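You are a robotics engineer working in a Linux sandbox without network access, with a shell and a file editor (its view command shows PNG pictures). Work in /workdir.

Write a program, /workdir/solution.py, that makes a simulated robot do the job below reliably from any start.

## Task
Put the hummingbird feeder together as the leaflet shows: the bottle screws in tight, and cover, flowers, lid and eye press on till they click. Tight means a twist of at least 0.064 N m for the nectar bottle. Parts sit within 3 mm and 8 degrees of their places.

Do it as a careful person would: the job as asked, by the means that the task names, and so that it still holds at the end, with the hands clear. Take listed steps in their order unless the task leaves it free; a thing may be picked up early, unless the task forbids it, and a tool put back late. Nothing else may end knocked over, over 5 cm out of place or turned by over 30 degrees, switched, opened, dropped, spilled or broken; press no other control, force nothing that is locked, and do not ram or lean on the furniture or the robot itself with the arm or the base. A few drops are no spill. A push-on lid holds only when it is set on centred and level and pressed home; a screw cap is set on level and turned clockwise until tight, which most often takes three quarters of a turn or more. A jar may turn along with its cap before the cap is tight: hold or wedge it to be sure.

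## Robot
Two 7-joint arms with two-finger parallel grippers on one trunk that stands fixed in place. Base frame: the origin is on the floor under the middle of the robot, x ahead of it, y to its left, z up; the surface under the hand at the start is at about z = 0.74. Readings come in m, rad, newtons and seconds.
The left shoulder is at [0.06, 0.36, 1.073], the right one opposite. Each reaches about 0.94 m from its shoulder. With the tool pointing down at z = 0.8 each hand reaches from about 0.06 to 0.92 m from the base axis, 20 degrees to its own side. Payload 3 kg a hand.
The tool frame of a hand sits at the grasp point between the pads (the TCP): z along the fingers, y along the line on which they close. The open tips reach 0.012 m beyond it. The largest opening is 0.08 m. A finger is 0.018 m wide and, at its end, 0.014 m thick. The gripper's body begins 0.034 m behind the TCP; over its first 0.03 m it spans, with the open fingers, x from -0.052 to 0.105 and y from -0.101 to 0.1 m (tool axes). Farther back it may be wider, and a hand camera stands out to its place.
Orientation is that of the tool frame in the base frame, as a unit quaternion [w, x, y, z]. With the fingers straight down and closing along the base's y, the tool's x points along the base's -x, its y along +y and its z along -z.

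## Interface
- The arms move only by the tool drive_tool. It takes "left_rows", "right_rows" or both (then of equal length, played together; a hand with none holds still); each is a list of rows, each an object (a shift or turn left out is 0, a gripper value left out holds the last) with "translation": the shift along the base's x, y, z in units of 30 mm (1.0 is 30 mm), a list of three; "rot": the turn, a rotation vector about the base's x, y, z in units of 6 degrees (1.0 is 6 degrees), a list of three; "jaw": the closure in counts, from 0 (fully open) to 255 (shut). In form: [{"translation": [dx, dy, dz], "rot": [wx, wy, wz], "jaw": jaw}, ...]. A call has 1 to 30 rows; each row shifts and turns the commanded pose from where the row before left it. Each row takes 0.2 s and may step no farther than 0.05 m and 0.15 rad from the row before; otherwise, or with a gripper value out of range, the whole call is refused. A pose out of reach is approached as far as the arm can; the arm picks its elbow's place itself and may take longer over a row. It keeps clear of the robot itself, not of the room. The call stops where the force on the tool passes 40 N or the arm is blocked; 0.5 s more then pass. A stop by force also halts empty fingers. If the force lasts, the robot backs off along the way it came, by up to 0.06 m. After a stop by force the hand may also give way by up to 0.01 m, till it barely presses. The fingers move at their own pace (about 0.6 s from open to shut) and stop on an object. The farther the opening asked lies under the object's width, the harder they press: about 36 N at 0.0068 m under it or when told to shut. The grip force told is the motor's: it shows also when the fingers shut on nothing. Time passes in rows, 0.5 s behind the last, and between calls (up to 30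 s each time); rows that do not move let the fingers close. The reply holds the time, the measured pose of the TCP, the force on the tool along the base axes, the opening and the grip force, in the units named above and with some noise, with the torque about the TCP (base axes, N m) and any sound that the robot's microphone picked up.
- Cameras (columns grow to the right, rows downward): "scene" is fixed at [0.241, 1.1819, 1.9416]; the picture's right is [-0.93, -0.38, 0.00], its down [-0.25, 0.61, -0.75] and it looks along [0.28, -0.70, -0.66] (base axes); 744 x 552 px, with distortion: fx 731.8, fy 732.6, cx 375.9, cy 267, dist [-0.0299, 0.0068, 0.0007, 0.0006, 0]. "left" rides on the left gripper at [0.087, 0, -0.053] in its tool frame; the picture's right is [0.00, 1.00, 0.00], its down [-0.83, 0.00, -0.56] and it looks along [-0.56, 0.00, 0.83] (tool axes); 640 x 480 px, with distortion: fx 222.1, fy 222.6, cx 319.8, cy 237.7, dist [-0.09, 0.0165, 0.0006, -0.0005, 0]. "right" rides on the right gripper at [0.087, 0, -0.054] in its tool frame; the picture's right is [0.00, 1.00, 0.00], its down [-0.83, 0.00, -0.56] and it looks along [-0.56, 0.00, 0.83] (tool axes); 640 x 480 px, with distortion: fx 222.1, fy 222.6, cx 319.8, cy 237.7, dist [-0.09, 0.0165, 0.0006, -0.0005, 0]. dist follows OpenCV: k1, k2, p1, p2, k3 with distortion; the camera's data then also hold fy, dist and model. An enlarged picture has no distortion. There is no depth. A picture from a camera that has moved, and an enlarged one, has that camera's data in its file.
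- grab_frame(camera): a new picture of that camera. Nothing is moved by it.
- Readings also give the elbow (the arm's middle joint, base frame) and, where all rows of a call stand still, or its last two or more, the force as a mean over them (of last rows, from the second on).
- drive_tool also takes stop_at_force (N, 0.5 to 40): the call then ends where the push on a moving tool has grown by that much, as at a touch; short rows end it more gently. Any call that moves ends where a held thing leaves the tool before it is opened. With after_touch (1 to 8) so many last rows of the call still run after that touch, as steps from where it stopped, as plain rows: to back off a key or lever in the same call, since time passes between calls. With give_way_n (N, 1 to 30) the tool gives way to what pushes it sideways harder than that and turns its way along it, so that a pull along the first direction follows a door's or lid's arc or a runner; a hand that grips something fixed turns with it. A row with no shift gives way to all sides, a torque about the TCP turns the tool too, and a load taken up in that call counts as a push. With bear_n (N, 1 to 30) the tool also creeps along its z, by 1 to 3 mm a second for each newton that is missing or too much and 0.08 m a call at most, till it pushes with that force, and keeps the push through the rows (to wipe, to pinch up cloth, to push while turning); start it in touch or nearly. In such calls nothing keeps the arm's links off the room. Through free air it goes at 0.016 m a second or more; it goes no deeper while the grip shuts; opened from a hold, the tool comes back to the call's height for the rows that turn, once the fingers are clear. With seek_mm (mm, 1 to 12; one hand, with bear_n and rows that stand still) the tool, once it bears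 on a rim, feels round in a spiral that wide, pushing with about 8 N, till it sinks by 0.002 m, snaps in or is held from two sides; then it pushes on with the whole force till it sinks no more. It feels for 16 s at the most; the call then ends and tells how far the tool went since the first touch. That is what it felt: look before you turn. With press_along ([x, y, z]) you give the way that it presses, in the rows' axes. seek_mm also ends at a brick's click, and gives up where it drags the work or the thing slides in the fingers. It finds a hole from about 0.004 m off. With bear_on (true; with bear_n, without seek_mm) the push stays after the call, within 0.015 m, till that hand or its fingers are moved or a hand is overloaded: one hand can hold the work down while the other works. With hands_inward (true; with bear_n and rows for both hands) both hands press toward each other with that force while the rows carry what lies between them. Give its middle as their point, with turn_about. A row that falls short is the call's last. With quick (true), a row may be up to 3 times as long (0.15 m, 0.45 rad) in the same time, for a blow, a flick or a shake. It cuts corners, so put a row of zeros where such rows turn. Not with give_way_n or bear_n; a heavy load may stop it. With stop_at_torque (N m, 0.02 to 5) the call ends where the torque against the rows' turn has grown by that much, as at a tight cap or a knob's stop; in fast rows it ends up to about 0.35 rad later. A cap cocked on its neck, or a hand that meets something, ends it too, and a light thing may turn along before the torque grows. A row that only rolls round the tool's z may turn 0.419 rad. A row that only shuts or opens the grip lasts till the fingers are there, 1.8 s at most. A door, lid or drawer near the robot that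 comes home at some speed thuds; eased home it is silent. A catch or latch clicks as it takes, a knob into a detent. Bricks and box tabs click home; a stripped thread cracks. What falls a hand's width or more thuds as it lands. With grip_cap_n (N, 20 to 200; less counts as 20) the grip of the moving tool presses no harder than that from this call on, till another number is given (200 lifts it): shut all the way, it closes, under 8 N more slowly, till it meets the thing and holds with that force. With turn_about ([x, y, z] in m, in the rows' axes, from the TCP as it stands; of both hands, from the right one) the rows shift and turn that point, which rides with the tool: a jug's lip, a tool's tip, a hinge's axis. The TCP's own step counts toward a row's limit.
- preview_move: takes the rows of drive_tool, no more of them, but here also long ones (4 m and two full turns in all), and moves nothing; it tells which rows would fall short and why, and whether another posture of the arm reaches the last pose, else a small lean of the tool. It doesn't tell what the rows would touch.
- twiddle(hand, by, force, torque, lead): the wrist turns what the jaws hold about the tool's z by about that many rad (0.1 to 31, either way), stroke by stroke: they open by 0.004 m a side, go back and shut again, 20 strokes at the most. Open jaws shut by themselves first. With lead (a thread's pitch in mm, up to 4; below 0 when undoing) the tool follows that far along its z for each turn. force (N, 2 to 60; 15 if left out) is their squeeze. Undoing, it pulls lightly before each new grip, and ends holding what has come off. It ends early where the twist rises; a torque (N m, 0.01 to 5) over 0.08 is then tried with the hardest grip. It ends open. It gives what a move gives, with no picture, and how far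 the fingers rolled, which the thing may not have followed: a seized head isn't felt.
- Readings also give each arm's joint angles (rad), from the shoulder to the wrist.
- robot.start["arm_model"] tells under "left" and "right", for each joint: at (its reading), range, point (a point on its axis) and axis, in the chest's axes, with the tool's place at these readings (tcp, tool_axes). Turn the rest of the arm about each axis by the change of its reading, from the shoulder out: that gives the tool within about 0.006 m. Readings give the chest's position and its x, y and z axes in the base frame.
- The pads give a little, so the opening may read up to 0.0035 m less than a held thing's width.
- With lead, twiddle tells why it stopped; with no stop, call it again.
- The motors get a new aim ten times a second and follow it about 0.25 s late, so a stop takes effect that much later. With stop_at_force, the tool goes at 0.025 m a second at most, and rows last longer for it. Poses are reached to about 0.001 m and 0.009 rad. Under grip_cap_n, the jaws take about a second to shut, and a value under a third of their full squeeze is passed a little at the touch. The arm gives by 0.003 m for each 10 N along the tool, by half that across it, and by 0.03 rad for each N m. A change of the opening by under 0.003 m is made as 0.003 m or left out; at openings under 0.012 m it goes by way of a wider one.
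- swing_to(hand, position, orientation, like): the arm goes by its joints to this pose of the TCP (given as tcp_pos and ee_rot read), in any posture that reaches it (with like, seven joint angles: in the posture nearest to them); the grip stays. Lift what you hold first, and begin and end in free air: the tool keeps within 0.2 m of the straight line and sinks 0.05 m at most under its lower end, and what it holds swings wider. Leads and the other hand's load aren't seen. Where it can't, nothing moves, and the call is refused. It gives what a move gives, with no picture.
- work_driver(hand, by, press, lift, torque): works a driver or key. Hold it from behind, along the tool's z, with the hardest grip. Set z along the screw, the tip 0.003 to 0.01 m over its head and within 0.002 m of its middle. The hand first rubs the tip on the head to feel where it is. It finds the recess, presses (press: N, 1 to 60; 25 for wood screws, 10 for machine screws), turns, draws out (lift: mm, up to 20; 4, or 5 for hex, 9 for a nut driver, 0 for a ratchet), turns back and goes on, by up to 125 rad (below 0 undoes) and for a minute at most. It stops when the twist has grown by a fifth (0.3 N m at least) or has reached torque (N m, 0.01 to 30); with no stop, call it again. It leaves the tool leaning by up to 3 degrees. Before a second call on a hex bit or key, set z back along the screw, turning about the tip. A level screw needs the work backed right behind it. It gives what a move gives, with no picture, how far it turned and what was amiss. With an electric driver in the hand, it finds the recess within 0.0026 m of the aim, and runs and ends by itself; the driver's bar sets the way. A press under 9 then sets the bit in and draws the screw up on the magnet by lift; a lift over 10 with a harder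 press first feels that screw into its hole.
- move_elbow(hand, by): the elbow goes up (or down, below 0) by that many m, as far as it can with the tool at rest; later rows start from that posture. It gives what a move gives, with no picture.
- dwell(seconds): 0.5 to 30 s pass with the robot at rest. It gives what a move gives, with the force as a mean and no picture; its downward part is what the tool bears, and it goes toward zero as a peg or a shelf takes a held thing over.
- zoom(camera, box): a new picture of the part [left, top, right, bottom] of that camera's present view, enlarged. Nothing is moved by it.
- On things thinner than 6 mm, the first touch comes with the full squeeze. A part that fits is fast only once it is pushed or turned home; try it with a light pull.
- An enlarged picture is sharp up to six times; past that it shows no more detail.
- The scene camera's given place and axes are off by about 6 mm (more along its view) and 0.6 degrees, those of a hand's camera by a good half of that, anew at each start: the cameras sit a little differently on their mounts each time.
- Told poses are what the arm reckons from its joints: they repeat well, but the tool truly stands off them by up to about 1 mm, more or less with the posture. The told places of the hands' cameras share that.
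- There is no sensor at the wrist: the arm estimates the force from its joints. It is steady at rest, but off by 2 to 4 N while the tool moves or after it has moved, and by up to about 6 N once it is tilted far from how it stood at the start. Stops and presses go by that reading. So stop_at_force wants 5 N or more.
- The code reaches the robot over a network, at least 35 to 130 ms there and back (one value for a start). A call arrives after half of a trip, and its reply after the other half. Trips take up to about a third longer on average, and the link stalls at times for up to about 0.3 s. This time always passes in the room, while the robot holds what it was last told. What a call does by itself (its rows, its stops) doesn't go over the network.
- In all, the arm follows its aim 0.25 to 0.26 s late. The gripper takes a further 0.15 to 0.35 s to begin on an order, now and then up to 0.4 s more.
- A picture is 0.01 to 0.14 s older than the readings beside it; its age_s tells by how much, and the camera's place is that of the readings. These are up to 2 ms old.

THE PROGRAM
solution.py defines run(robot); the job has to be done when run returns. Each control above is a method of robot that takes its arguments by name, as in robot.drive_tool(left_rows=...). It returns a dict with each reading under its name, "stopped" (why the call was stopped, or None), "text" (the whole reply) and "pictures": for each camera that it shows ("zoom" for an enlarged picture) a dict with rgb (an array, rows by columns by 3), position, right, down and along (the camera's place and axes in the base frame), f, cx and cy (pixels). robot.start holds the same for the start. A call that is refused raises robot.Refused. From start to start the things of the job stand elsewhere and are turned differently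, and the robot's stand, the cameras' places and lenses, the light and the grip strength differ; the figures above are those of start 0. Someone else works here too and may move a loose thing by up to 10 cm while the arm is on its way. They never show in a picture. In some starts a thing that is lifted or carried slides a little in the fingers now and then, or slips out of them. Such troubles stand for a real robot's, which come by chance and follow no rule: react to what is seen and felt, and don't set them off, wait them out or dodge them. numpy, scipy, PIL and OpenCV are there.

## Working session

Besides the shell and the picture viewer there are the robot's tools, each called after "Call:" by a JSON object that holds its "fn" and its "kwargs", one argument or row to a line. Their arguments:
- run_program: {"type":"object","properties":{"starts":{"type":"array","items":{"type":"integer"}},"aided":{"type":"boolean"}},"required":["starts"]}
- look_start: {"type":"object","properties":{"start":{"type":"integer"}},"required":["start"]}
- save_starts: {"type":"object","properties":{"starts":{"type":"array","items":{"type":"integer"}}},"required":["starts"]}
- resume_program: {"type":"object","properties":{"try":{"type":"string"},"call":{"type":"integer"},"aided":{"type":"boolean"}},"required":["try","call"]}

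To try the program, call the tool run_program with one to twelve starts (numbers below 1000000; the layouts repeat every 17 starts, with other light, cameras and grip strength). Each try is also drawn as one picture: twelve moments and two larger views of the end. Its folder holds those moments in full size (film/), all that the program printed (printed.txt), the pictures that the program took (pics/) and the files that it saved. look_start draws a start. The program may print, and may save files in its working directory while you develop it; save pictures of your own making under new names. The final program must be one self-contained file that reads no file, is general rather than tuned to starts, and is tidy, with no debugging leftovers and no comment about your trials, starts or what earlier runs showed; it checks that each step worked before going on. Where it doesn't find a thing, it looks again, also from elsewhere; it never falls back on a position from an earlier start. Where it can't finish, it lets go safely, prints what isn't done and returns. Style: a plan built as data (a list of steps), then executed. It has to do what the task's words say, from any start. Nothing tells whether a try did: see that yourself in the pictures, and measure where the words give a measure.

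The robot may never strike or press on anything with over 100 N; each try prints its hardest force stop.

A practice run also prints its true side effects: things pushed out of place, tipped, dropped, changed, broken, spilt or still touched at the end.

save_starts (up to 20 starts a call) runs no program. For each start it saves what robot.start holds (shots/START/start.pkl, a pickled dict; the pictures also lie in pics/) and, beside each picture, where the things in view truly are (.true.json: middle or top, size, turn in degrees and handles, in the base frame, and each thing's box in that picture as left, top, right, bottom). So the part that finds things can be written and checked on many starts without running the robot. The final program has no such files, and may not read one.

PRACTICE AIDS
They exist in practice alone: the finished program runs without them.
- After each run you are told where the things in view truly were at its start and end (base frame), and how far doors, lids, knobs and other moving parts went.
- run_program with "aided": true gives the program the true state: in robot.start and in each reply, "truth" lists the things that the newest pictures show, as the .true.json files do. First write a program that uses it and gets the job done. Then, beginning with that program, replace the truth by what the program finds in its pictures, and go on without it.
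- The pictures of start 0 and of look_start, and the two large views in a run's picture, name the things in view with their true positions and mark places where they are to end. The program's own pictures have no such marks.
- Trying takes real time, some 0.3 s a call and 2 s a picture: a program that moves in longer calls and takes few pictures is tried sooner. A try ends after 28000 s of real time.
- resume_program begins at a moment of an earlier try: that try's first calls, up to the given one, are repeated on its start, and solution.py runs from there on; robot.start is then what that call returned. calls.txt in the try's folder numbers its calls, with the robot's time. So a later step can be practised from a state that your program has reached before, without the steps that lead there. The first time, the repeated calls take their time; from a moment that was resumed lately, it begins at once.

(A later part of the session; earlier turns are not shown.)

View /tmp/m0.png

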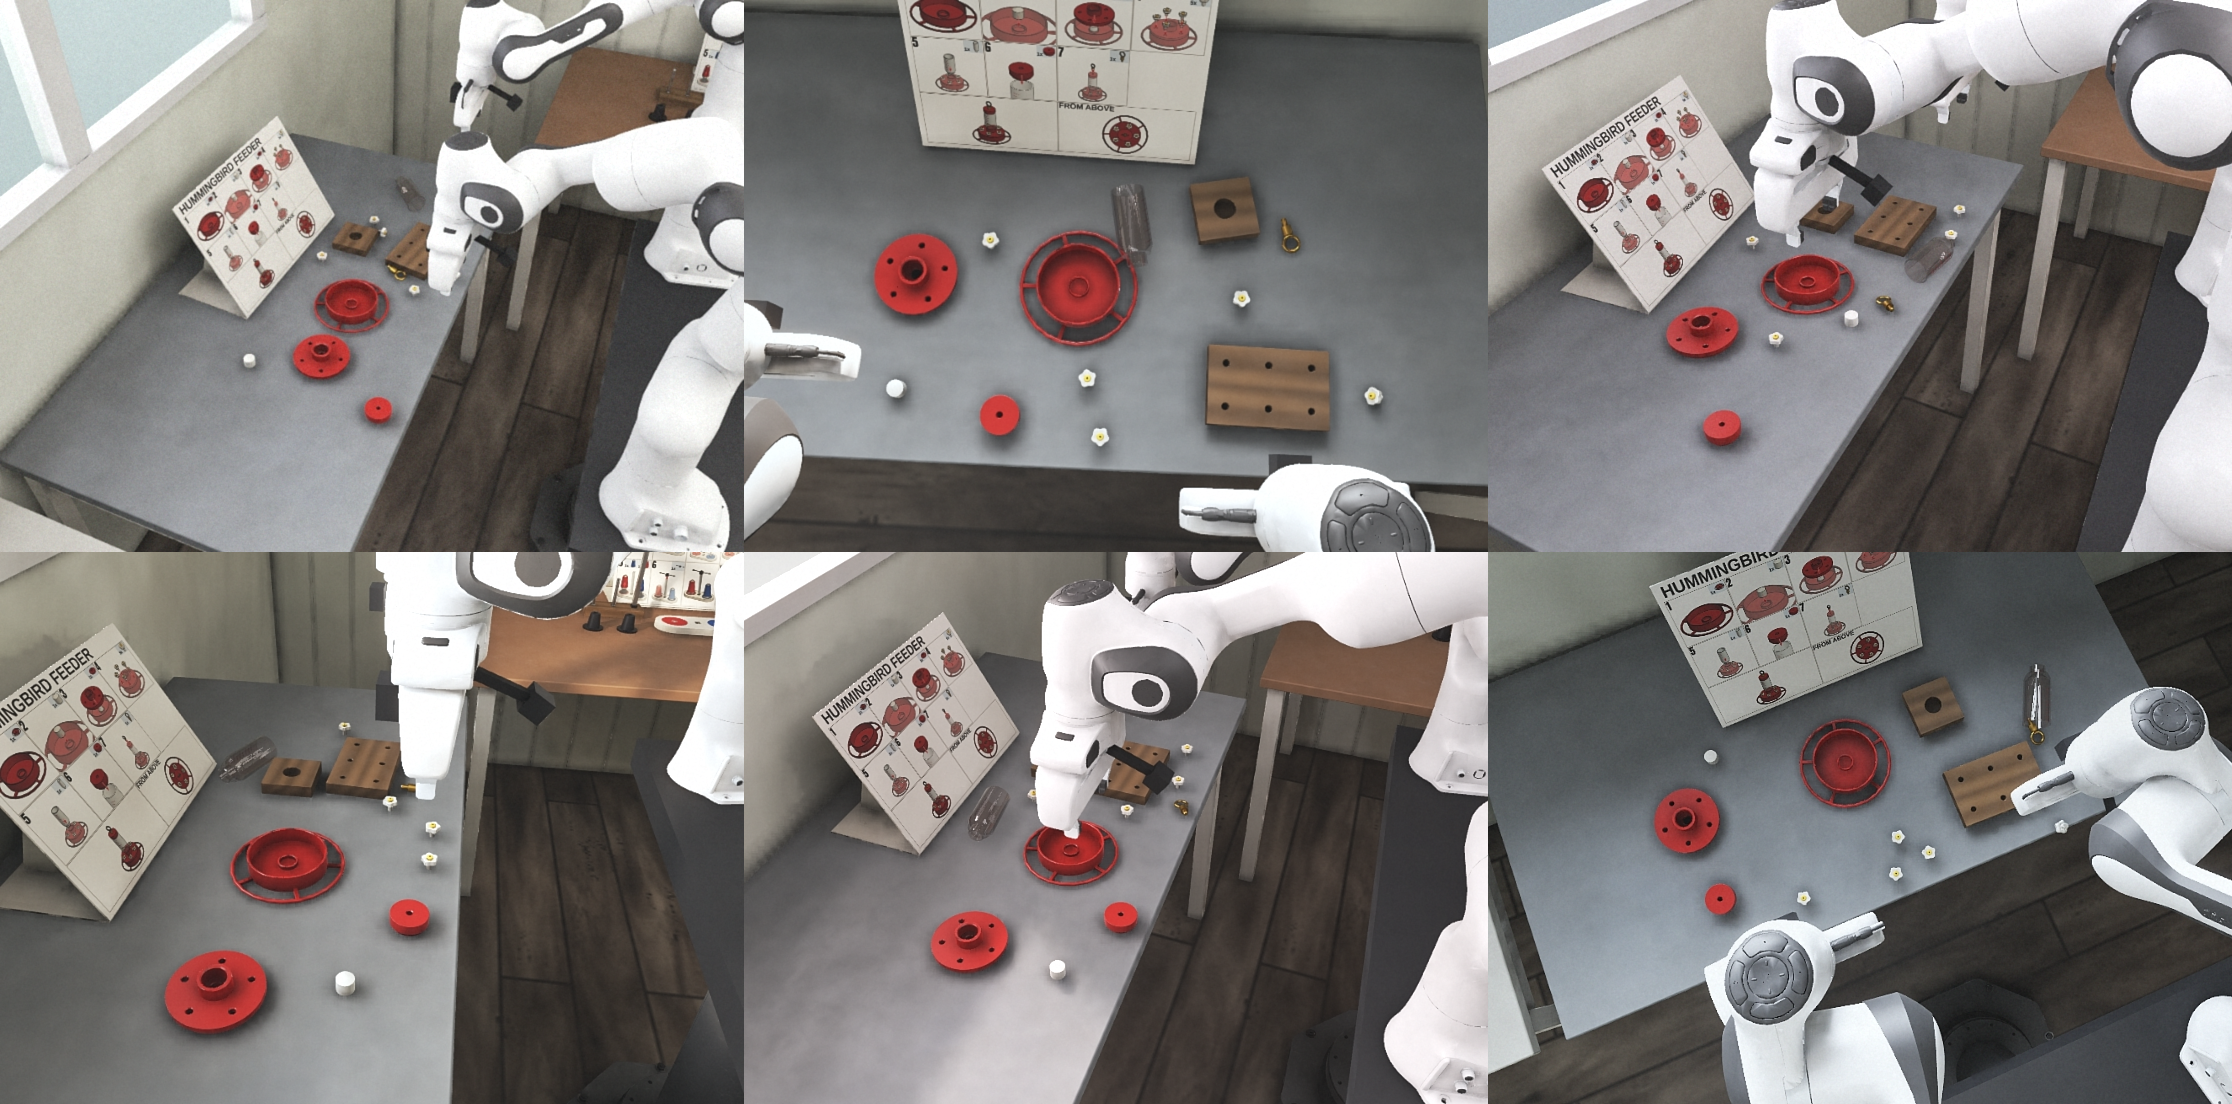

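View /tmp/m1.png

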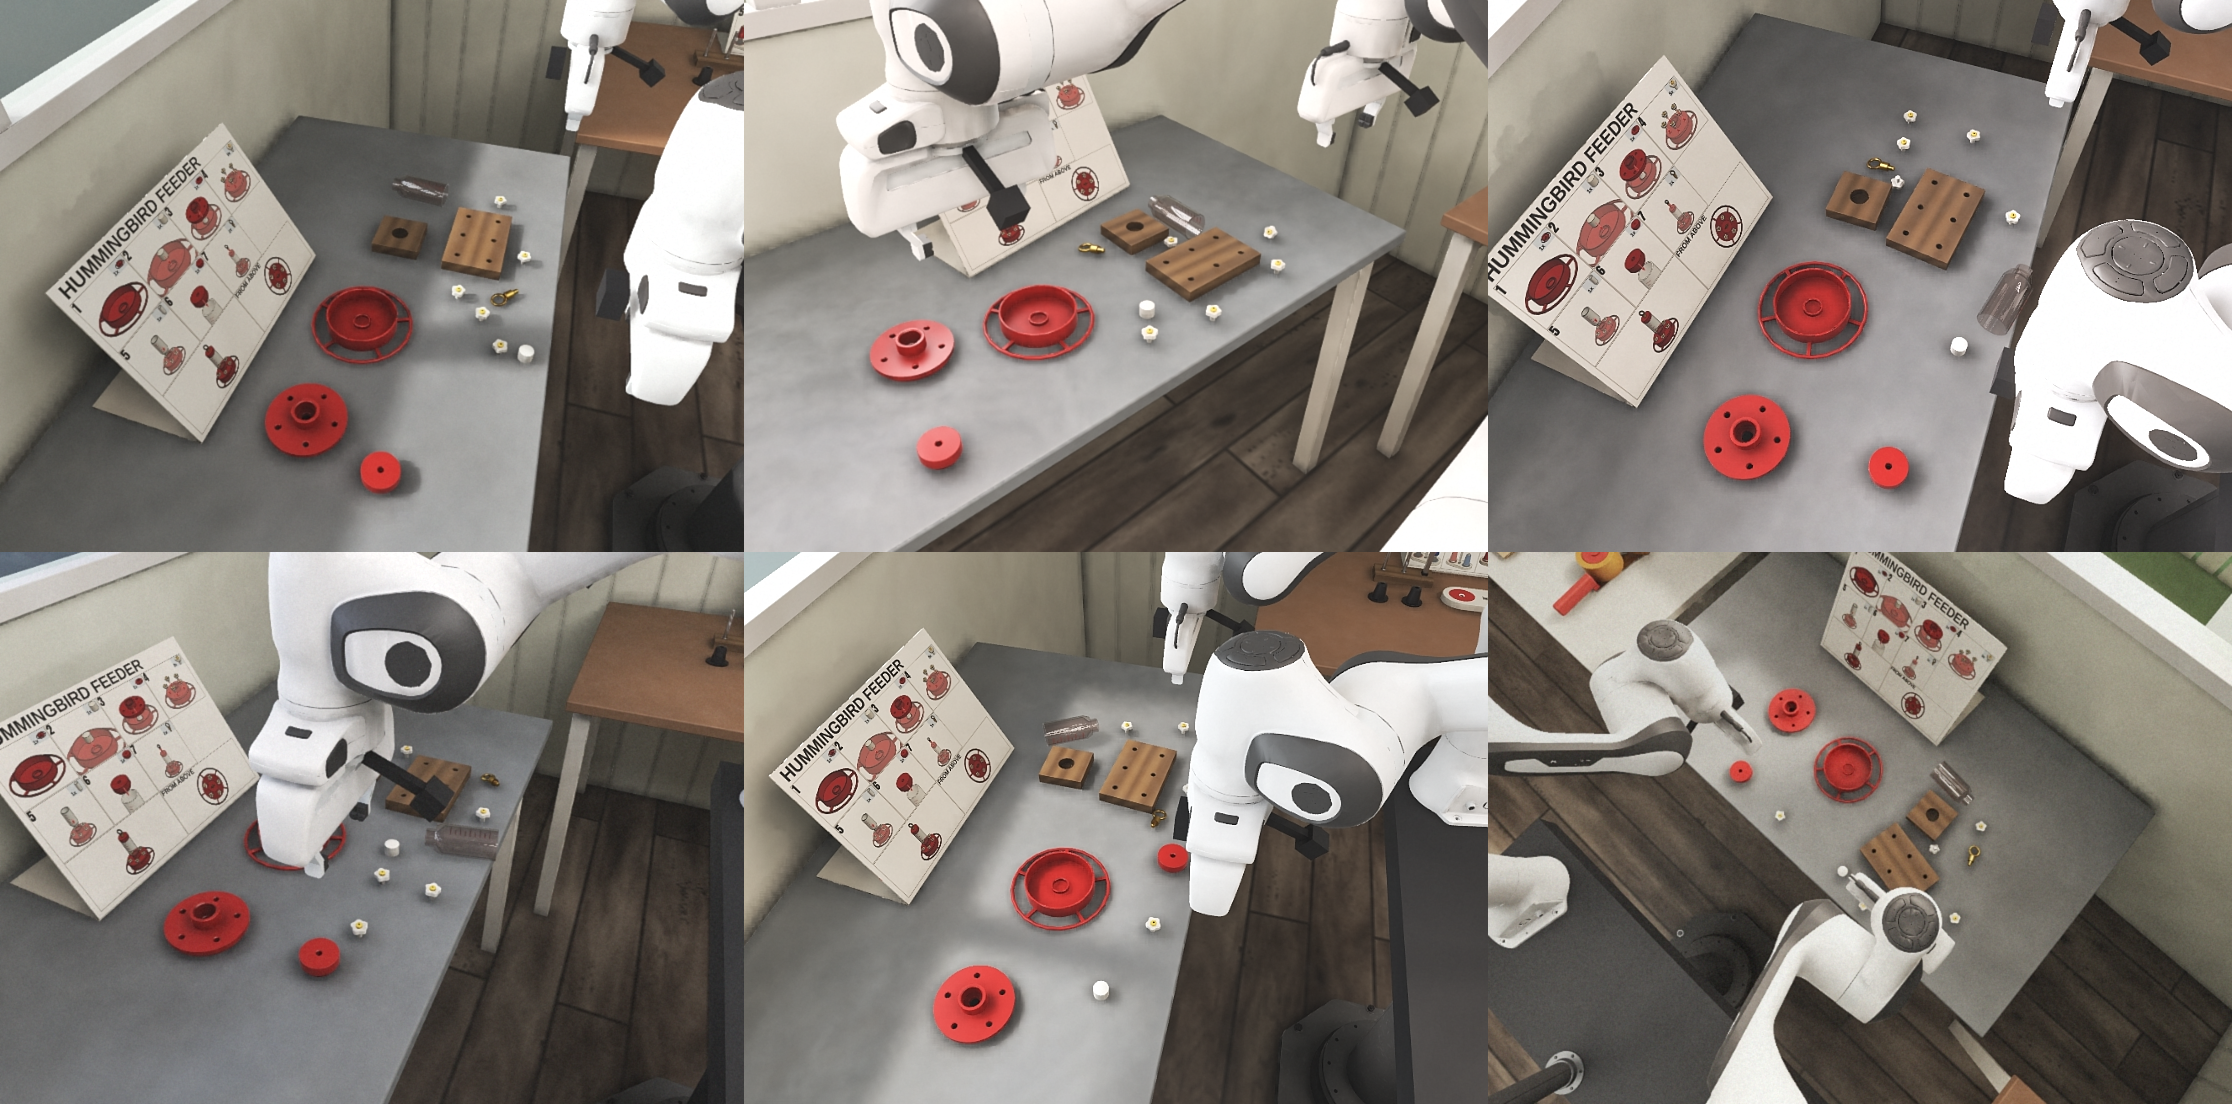

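View /tmp/m2.png

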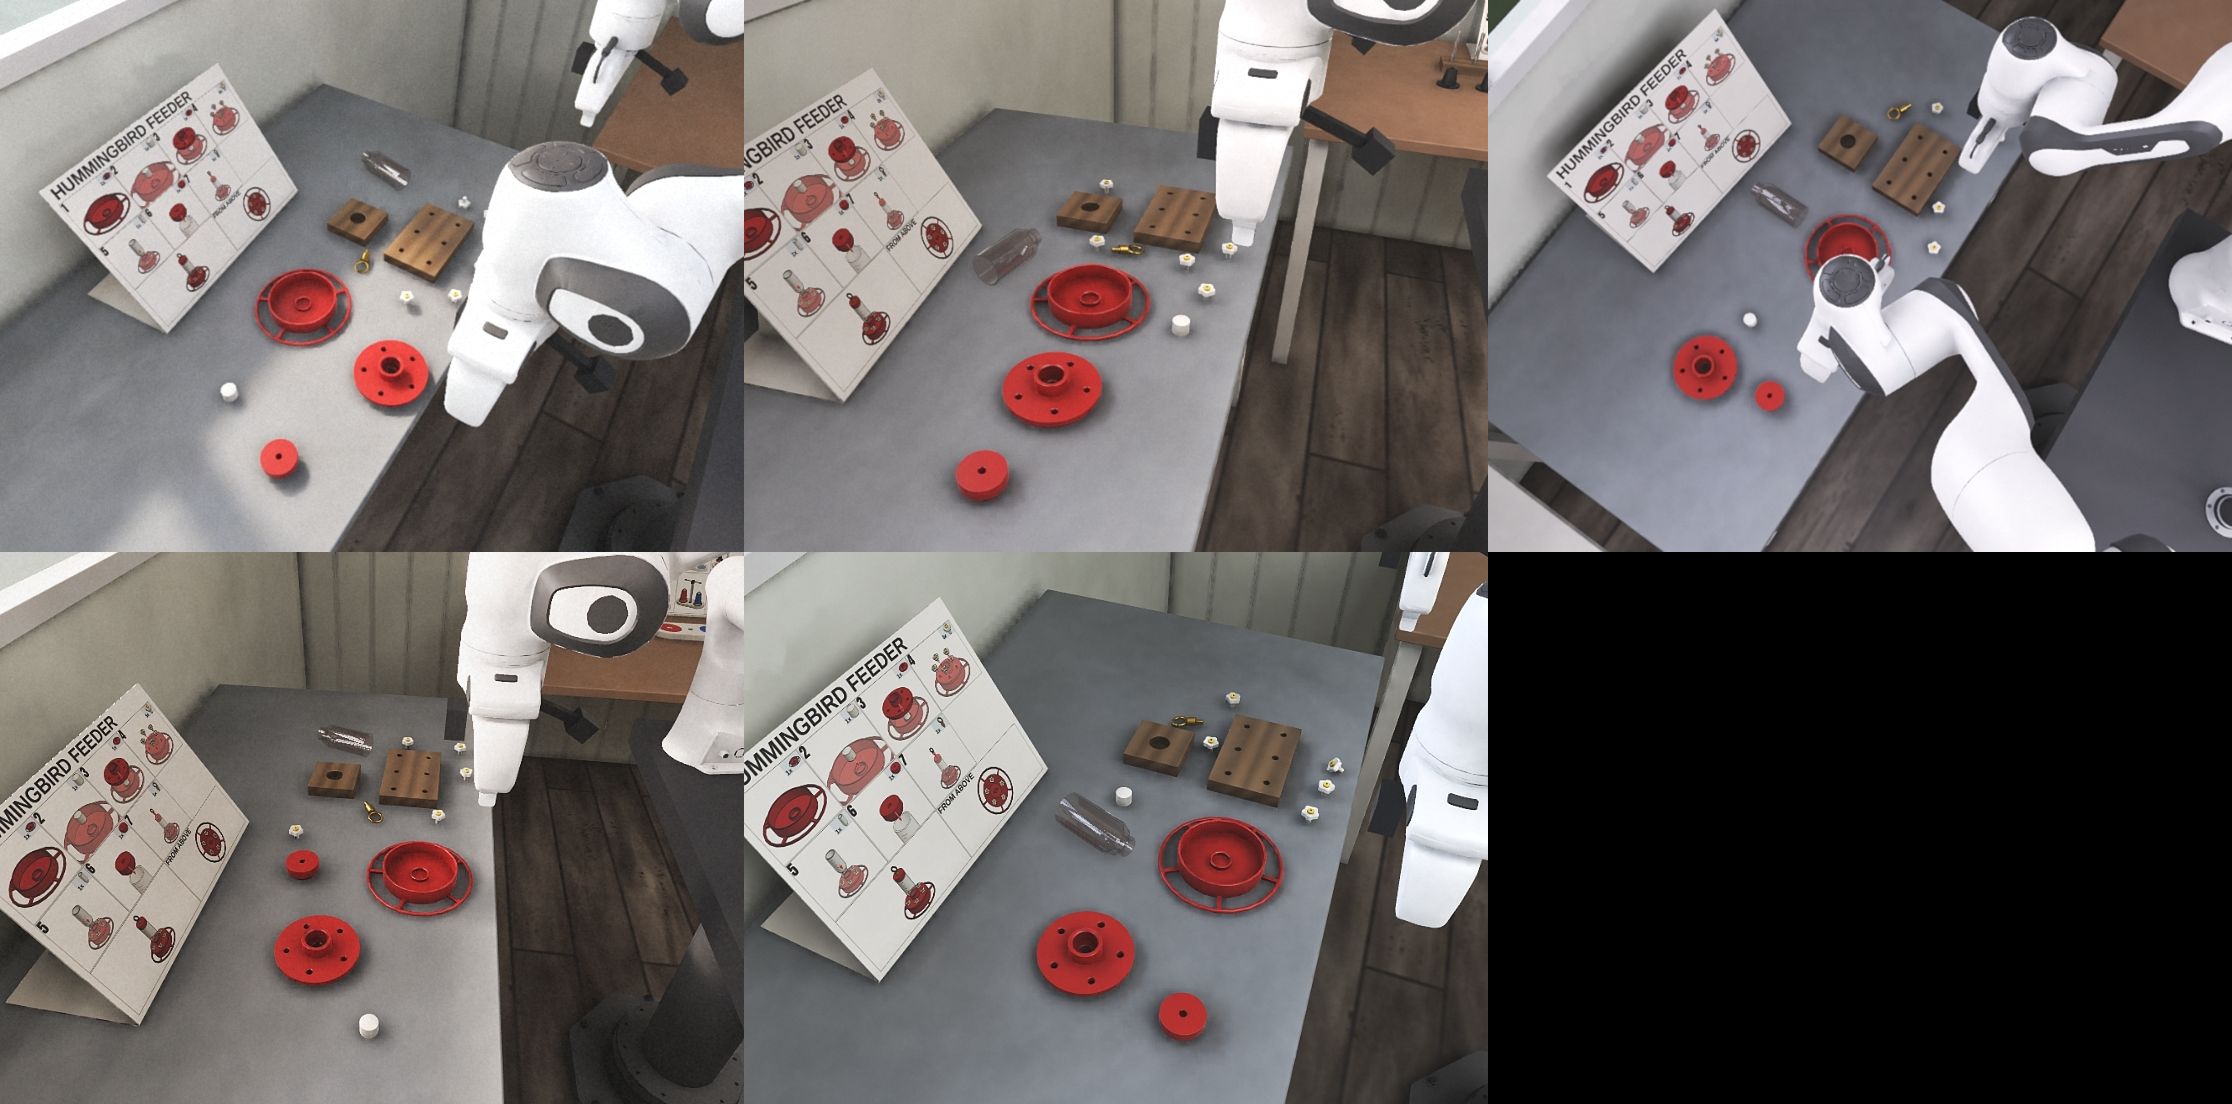

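```bash
cd /workdir; cat > solution.py <<'E'
import numpy as np, pickle
from PIL import Image
def cam(p):
    return p
def proj(p, X):
    d=np.array(X)-p['position']
    x,y,z=d@p['right'],d@p['down'],d@p['along']
    return p['cx']+p['f']*x/z, p['cy']+p['f']*y/z, z
def run(robot):
    s=robot.start
    print(s.keys())
    print([a for a in dir(robot)])
    p=s['pictures']['scene'] if 'pictures' in s else s['scene']
    print(s.get('truth'))
    T=s['truth']
    if isinstance(T,dict): T=T.get('things',T)
    for t in T:
        u,v,z=proj(p,t['centre'])
        h=max(max(t['size'])*0.7*p['f']/z,30)
        try:
            r=robot.zoom(camera='scene',box=[int(u-h*4/3),int(v-h),int(u+h*4/3),int(v+h)])
            print(t['name'],r.keys(), r['text'], {k:(v if k!='rgb' else v.shape) for k,v in r['pictures']['zoom'].items()})
        except robot.Refused as e: print('ref',e)
    for b in ([0,40,330,440],[0,150,160,310],[100,90,260,250],[60,250,220,410],[170,150,330,310]):
        robot.zoom(camera='scene',box=b)
E
```

```text
(no output)
```

Call:
{"fn": "run_program", "kwargs": {
  "starts": [16],
  "aided": true
}}

```text
start 16: the program ran to its end; ended at 2 s after 18 calls; force stops 0; side effects: none; picture: runs/002_start16/film.png
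truly, at the start (base frame, m): feeder basin middle [0.666, 0.067, 0.754], turned -4.0 degrees; float valve middle [0.834, -0.001, 0.751], turned 158.0 degrees; feeder cover middle [0.781, 0.273, 0.757], turned 122.0 degrees; feeder flower middle [0.567, -0.059, 0.752], turned -36.0 degrees; feeder flower middle [0.546, -0.182, 0.75], turned -40.0 degrees; feeder flower middle [0.745, -0.158, 0.752], turned -168.0 degrees; feeder flower middle [0.555, -0.123, 0.752], turned -82.0 degrees; feeder flower middle [0.741, -0.285, 0.752], turned 170.0 degrees; nectar bottle middle [0.841, 0.085, 0.766], turned 160.0 degrees; bottle lid middle [0.643, 0.316, 0.751], turned 63.0 degrees; hanging eye middle [0.8, -0.209, 0.747], turned 96.0 degrees; parts board middle [0.67, -0.155, 0.751], turned -90.0 degrees; parts board middle [0.82, -0.125, 0.751], turned -90.0 degrees
truly, at the end (base frame, m): feeder basin middle [0.666, 0.067, 0.754], turned -4.0 degrees; float valve middle [0.834, -0.001, 0.751], turned 158.0 degrees; feeder cover middle [0.781, 0.273, 0.757], turned 122.0 degrees; feeder flower middle [0.567, -0.059, 0.752], turned -36.0 degrees; feeder flower middle [0.546, -0.182, 0.75], turned -40.0 degrees; feeder flower middle [0.745, -0.158, 0.752], turned -168.0 degrees; feeder flower middle [0.555, -0.123, 0.752], turned -82.0 degrees; feeder flower middle [0.741, -0.285, 0.752], turned 170.0 degrees; nectar bottle middle [0.841, 0.085, 0.766], turned 160.0 degrees; bottle lid middle [0.643, 0.316, 0.751], turned 63.0 degrees; hanging eye middle [0.8, -0.209, 0.747], turned 96.0 degrees; parts board middle [0.67, -0.155, 0.751], turned -90.0 degrees; parts board middle [0.82, -0.125, 0.751], turned -90.0 degrees
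flower dict_keys(['stopped', 'text', '9.15 times; it has an f, cx and cy of its own', 'truth', 'pictures']) 9.15 times; it has an f, cx and cy of its own {'position': array([0.5608, 0.7309, 1.5181]), 'right': array([-0.9347, -0.3555,  0.    ]), 'down': array([-0.2574,  0.6769, -0.6895]), 'along': array([ 0.2451, -0.6445, -0.7242]), 'f': 6698.6, 'cx': -656.0, 'cy': 1384.2, 'age_s': 0.094, 'rgb': (552, 744, 3)}
nectar bottle dict_keys(['stopped', 'text', '4.76 times; it has an f, cx and cy of its own', 'truth', 'pictures']) 4.76 times; it has an f, cx and cy of its own {'position': array([0.5608, 0.7309, 1.5181]), 'right': array([-0.9347, -0.3555,  0.    ]), 'down': array([-0.2574,  0.6769, -0.6895]), 'along': array([ 0.2451, -0.6445, -0.7242]), 'f': 3480.9, 'cx': 483.5, 'cy': 247.2, 'age_s': 0.117, 'rgb': (552, 744, 3)}
bottle lid dict_keys(['stopped', 'text', '8.44 times; it has an f, cx and cy of its own', 'truth', 'pictures']) 8.44 times; it has an f, cx and cy of its own {'position': array([0.5608, 0.7309, 1.5181]), 'right': array([-0.9347, -0.3555,  0.    ]), 'down': array([-0.2574,  0.6769, -0.6895]), 'along': array([ 0.2451, -0.6445, -0.7242]), 'f': 6179.3, 'cx': -140.9, 'cy': -1384.8, 'age_s': 0.073, 'rgb': (552, 744, 3)}
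hanging eye dict_keys(['stopped', 'text', '9.17 times; it has an f, cx and cy of its own', 'truth', 'pictures']) 9.17 times; it has an f, cx and cy of its own {'position': array([0.5608, 0.7309, 1.5181]), 'right': array([-0.9347, -0.3555,  0.    ]), 'down': array([-0.2574,  0.6769, -0.6895]), 'along': array([ 0.2451, -0.6445, -0.7242]), 'f': 6707.9, 'cx': -234.6, 'cy': 1192.8, 'age_s': 0.107, 'rgb': (552, 744, 3)}
parts board dict_keys(['stopped', 'text', '3.64 times; it has an f, cx and cy of its own', 'truth', 'pictures']) 3.64 times; it has an f, cx and cy of its own {'position': array([0.5608, 0.7309, 1.5181]), 'right': array([-0.9347, -0.3555,  0.    ]), 'down': array([-0.2574,  0.6769, -0.6895]), 'along': array([ 0.2451, -0.6445, -0.7242]), 'f': 2664.5, 'cx': -119.8, 'cy': 507.9, 'age_s': 0.073, 'rgb': (552, 744, 3)}
parts board dict_keys(['stopped', 'text', '6.98 times; it has an f, cx and cy of its own', 'truth', 'pictures']) 6.98 times; it has an f, cx and cy of its own {'position': array([0.5608, 0.7309, 1.5181]), 'right': array([-0.9347, -0.3555,  0.    ]), 'down': array([-0.2574,  0.6769, -0.6895]), 'along': array([ 0.2451, -0.6445, -0.7242]), 'f': 5109.8, 'cx': 102.0, 'cy': 789.0, 'age_s': 0.106, 'rgb': (552, 744, 3)}
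```

```bash
cd /workdir; ls -R runs/002_start16 | head -80; head -c 3000 runs/002_start16/printed.txt; cat runs/002_start16/calls.txt
```

```text
runs/002_start16:
calls.txt
film
film.png
pics
printed.txt
solution.py

runs/002_start16/film:
00_0s.png
01_0s.png
02_0s.png
03_0s.png
04_0s.png
05_0s.png
06_2s.png
07_2s.png
08_2s.png
09_2s.png
10_2s.png
11_2s.png

runs/002_start16/pics:
000_left.json
000_left.png
000_right.json
000_right.png
000_scene.json
000_scene.png
001_zoom.json
001_zoom.png
002_zoom.json
002_zoom.png
003_zoom.json
003_zoom.png
004_zoom.json
004_zoom.png
005_zoom.json
005_zoom.png
006_zoom.json
006_zoom.png
007_zoom.json
007_zoom.png
008_zoom.json
008_zoom.png
009_zoom.json
009_zoom.png
010_zoom.json
010_zoom.png
011_zoom.json
011_zoom.png
012_zoom.json
012_zoom.png
013_zoom.json
013_zoom.png
014_zoom.json
014_zoom.png
015_zoom.json
015_zoom.png
016_zoom.json
016_zoom.png
017_zoom.json
017_zoom.png
018_zoom.json
018_zoom.png
dict_keys(['stopped', 'text', 'clock', 'left_tcp_pos', 'left_ee_rot', 'left_wrist_force', 'left_ft_torque', 'left_finger_gap', 'left_grip_force', 'left_joint angles', 'left_elbow', 'right_tcp_pos', 'right_ee_rot', 'right_wrist_force', 'right_ft_torque', 'right_finger_gap', 'right_grip_force', 'right_joint angles', 'right_elbow', 'chest position', 'chest axes', 'truth', 'pictures', 'arm_model'])
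['Refused', '__class__', '__delattr__', '__dict__', '__dir__', '__doc__', '__eq__', '__firstlineno__', '__format__', '__ge__', '__getattr__', '__getattribute__', '__getstate__', '__gt__', '__hash__', '__init__', '__init_subclass__', '__le__', '__lt__', '__module__', '__ne__', '__new__', '__reduce__', '__reduce_ex__', '__repr__', '__setattr__', '__sizeof__', '__static_attributes__', '__str__', '__subclasshook__', '__weakref__', '_answer', '_n', 'start']
[{'name': 'feeder basin', 'centre': [0.666, 0.067, 0.754], 'size': [0.175, 0.175, 0.028], 'yaw': -4.0, 'tilt': 0, 'foot_top_z': [0.74, 0.768]}, {'name': 'float valve', 'centre': [0.834, -0.001, 0.751], 'size': [0.023, 0.023, 0.023], 'yaw': 158.0, 'tilt': 0, 'foot_top_z': [0.74, 0.763]}, {'name': 'feeder cover', 'centre': [0.781, 0.273, 0.757], 'size': [0.12, 0.12, 0.034], 'yaw': 122.0, 'tilt': 0, 'foot_top_z': [0.74, 0.774]}, {'name': 'feeder flower', 'centre': [0.567, -0.059, 0.752], 'size': [0.024, 0.024, 0.024], 'yaw': -36.0, 'tilt': 0, 'foot_top_z': [0.74, 0.764]}, {'name': 'feeder flower', 'centre': [0.546, -0.182, 0.75], 'size': [0.024, 0.024, 0.024], 'yaw': -40.0, 'tilt': 54, 'foot_top_z': [0.729, 0.77]}, {'name': 'feeder flower', 'centre': [0.745, -0.158, 0.752], 'size': [0.024, 0.024, 0.024], 'yaw': -168.0, 'tilt': 0, 'foot_top_z': [0.74, 0.764]}, {'name': 'feeder flower', 'centre': [0.555, -0.123, 0.752], 'size': [0.024, 0.024, 0.024], 'yaw': -82.0, 'tilt': 0, 'foot_top_z': [0.74, 0.764]}, {'name': 'feeder flower', 'centre': [0.741, -0.285, 0.752], 'size': [0.024, 0.024, 0.024], 'yaw': 170.0, 'tilt': 0, 'foot_top_z': [0.74, 0.764]}, {'name': 'nectar bottle', 'centre': [0.841, 0.085, 0.766], 'size': [0.052, 0.052, 0.116], 'yaw': 160.0, 'tilt': 90, 'foot_top_z': [0.74, 0.792]}, {'name': 'bottle lid', 'centre': [0.643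, 0.316, 0.751], 'size': [0.054, 0.054, 0.023], 'yaw': 63.0, 'tilt': 0, 'foot_top_z': [0.74, 0.763]}, {'name': 'hanging eye', 'centre': [0.8, -0.209, 0.747], 'size': [0.03, 0.015, 0.055], 'yaw': 96.0, 'tilt': 100, 'foot_top_z': [0.734, 0.76]}, {'name': 'parts board', 'centre': [0.67, -0.155, 0.751], 'size': [0.17, 0.11, 0.022], 'yaw': -90.0, 'tilt': 0, 'foot_top_z': [0.74, 0.762]}, {'name': 'parts board', 'centre': [0.82, -0.125, 0.751], 'size': [0.09, 0.09, 0.022], 'yaw': -90.0, 'tilt': 0, 'foot_top_z': [0.74, 0.762]}]
feeder basin dict_keys(['stopped', 'text', '3.09 times; it has an f, cx and cy of its own', 'truth', 'pictures']) 3.09 times; it has an f, cx and cy of its own {'position': array([0.5608, 0.7309, 1.5181]), 'right': array([-0.9347, -0.3555,  0.    ]), 'down': array([-0.25741 0.1 s zoom
2 0.2 s zoom
3 0.3 s zoom
4 0.4 s zoom
5 0.5 s zoom
6 0.6 s zoom
7 0.7 s zoom
8 0.8 s zoom
9 0.9 s zoom
10 0.9 s zoom
11 1.1 s zoom
12 1.1 s zoom
13 1.2 s zoom
14 1.3 s zoom
15 1.4 s zoom
16 1.5 s zoom
17 1.6 s zoom
18 1.7 s zoom
```

View /workdir/runs/002_start16/film.png

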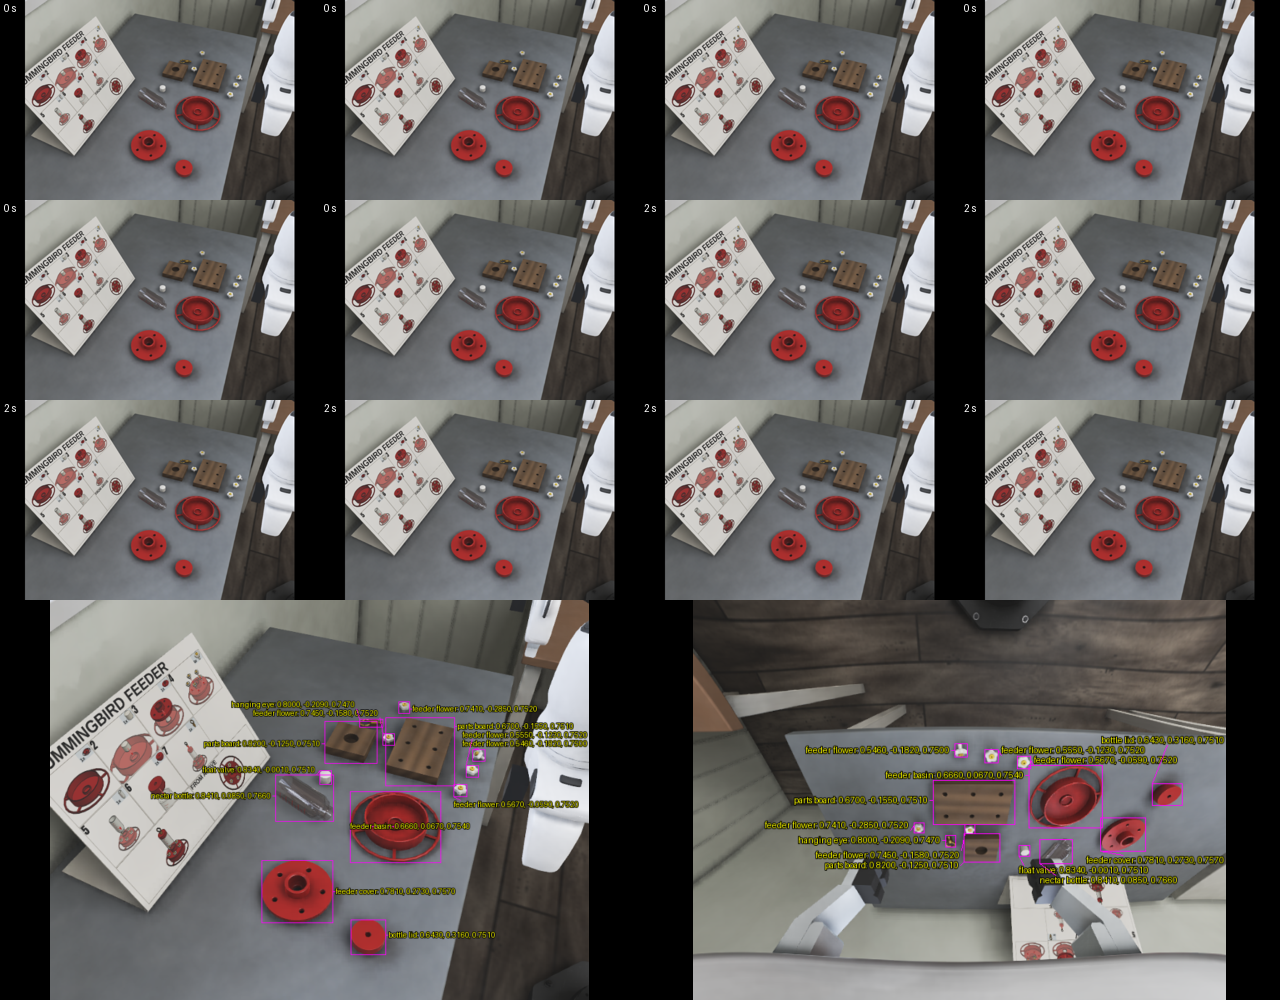

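```bash
cd /workdir; cat > mont.py <<'E'
import sys,glob
from PIL import Image, ImageDraw
def mont(files,out,cols=3,w=640):
    ims=[Image.open(f).convert('RGB') for f in files]
    h=int(w*0.75)
    rows=(len(ims)+cols-1)//cols
    M=Image.new('RGB',(w*cols,h*rows))
    for j,(i,f) in enumerate(zip(ims,files)):
        s=min(w/i.width,h/i.height)
        i=i.resize((int(i.width*s),int(i.height*s)),Image.LANCZOS)
        ImageDraw.Draw(i).text((3,3),f.split('/')[-1],fill=(255,255,0))
        M.paste(i,(w*(j%cols),h*(j//cols)))
    M.save(out)
if __name__=='__main__':
    mont(sys.argv[4:],sys.argv[1],int(sys.argv[2]),int(sys.argv[3]))
E
python3 mont.py /tmp/a.png 3 660 runs/002_start16/pics/0{01,02,03,04,05,09,10,11,13}_zoom.png; python3 mont.py /tmp/b.png 2 744 runs/002_start16/pics/0{15,16,17,18}_zoom.png
```

```text
(no output)
```

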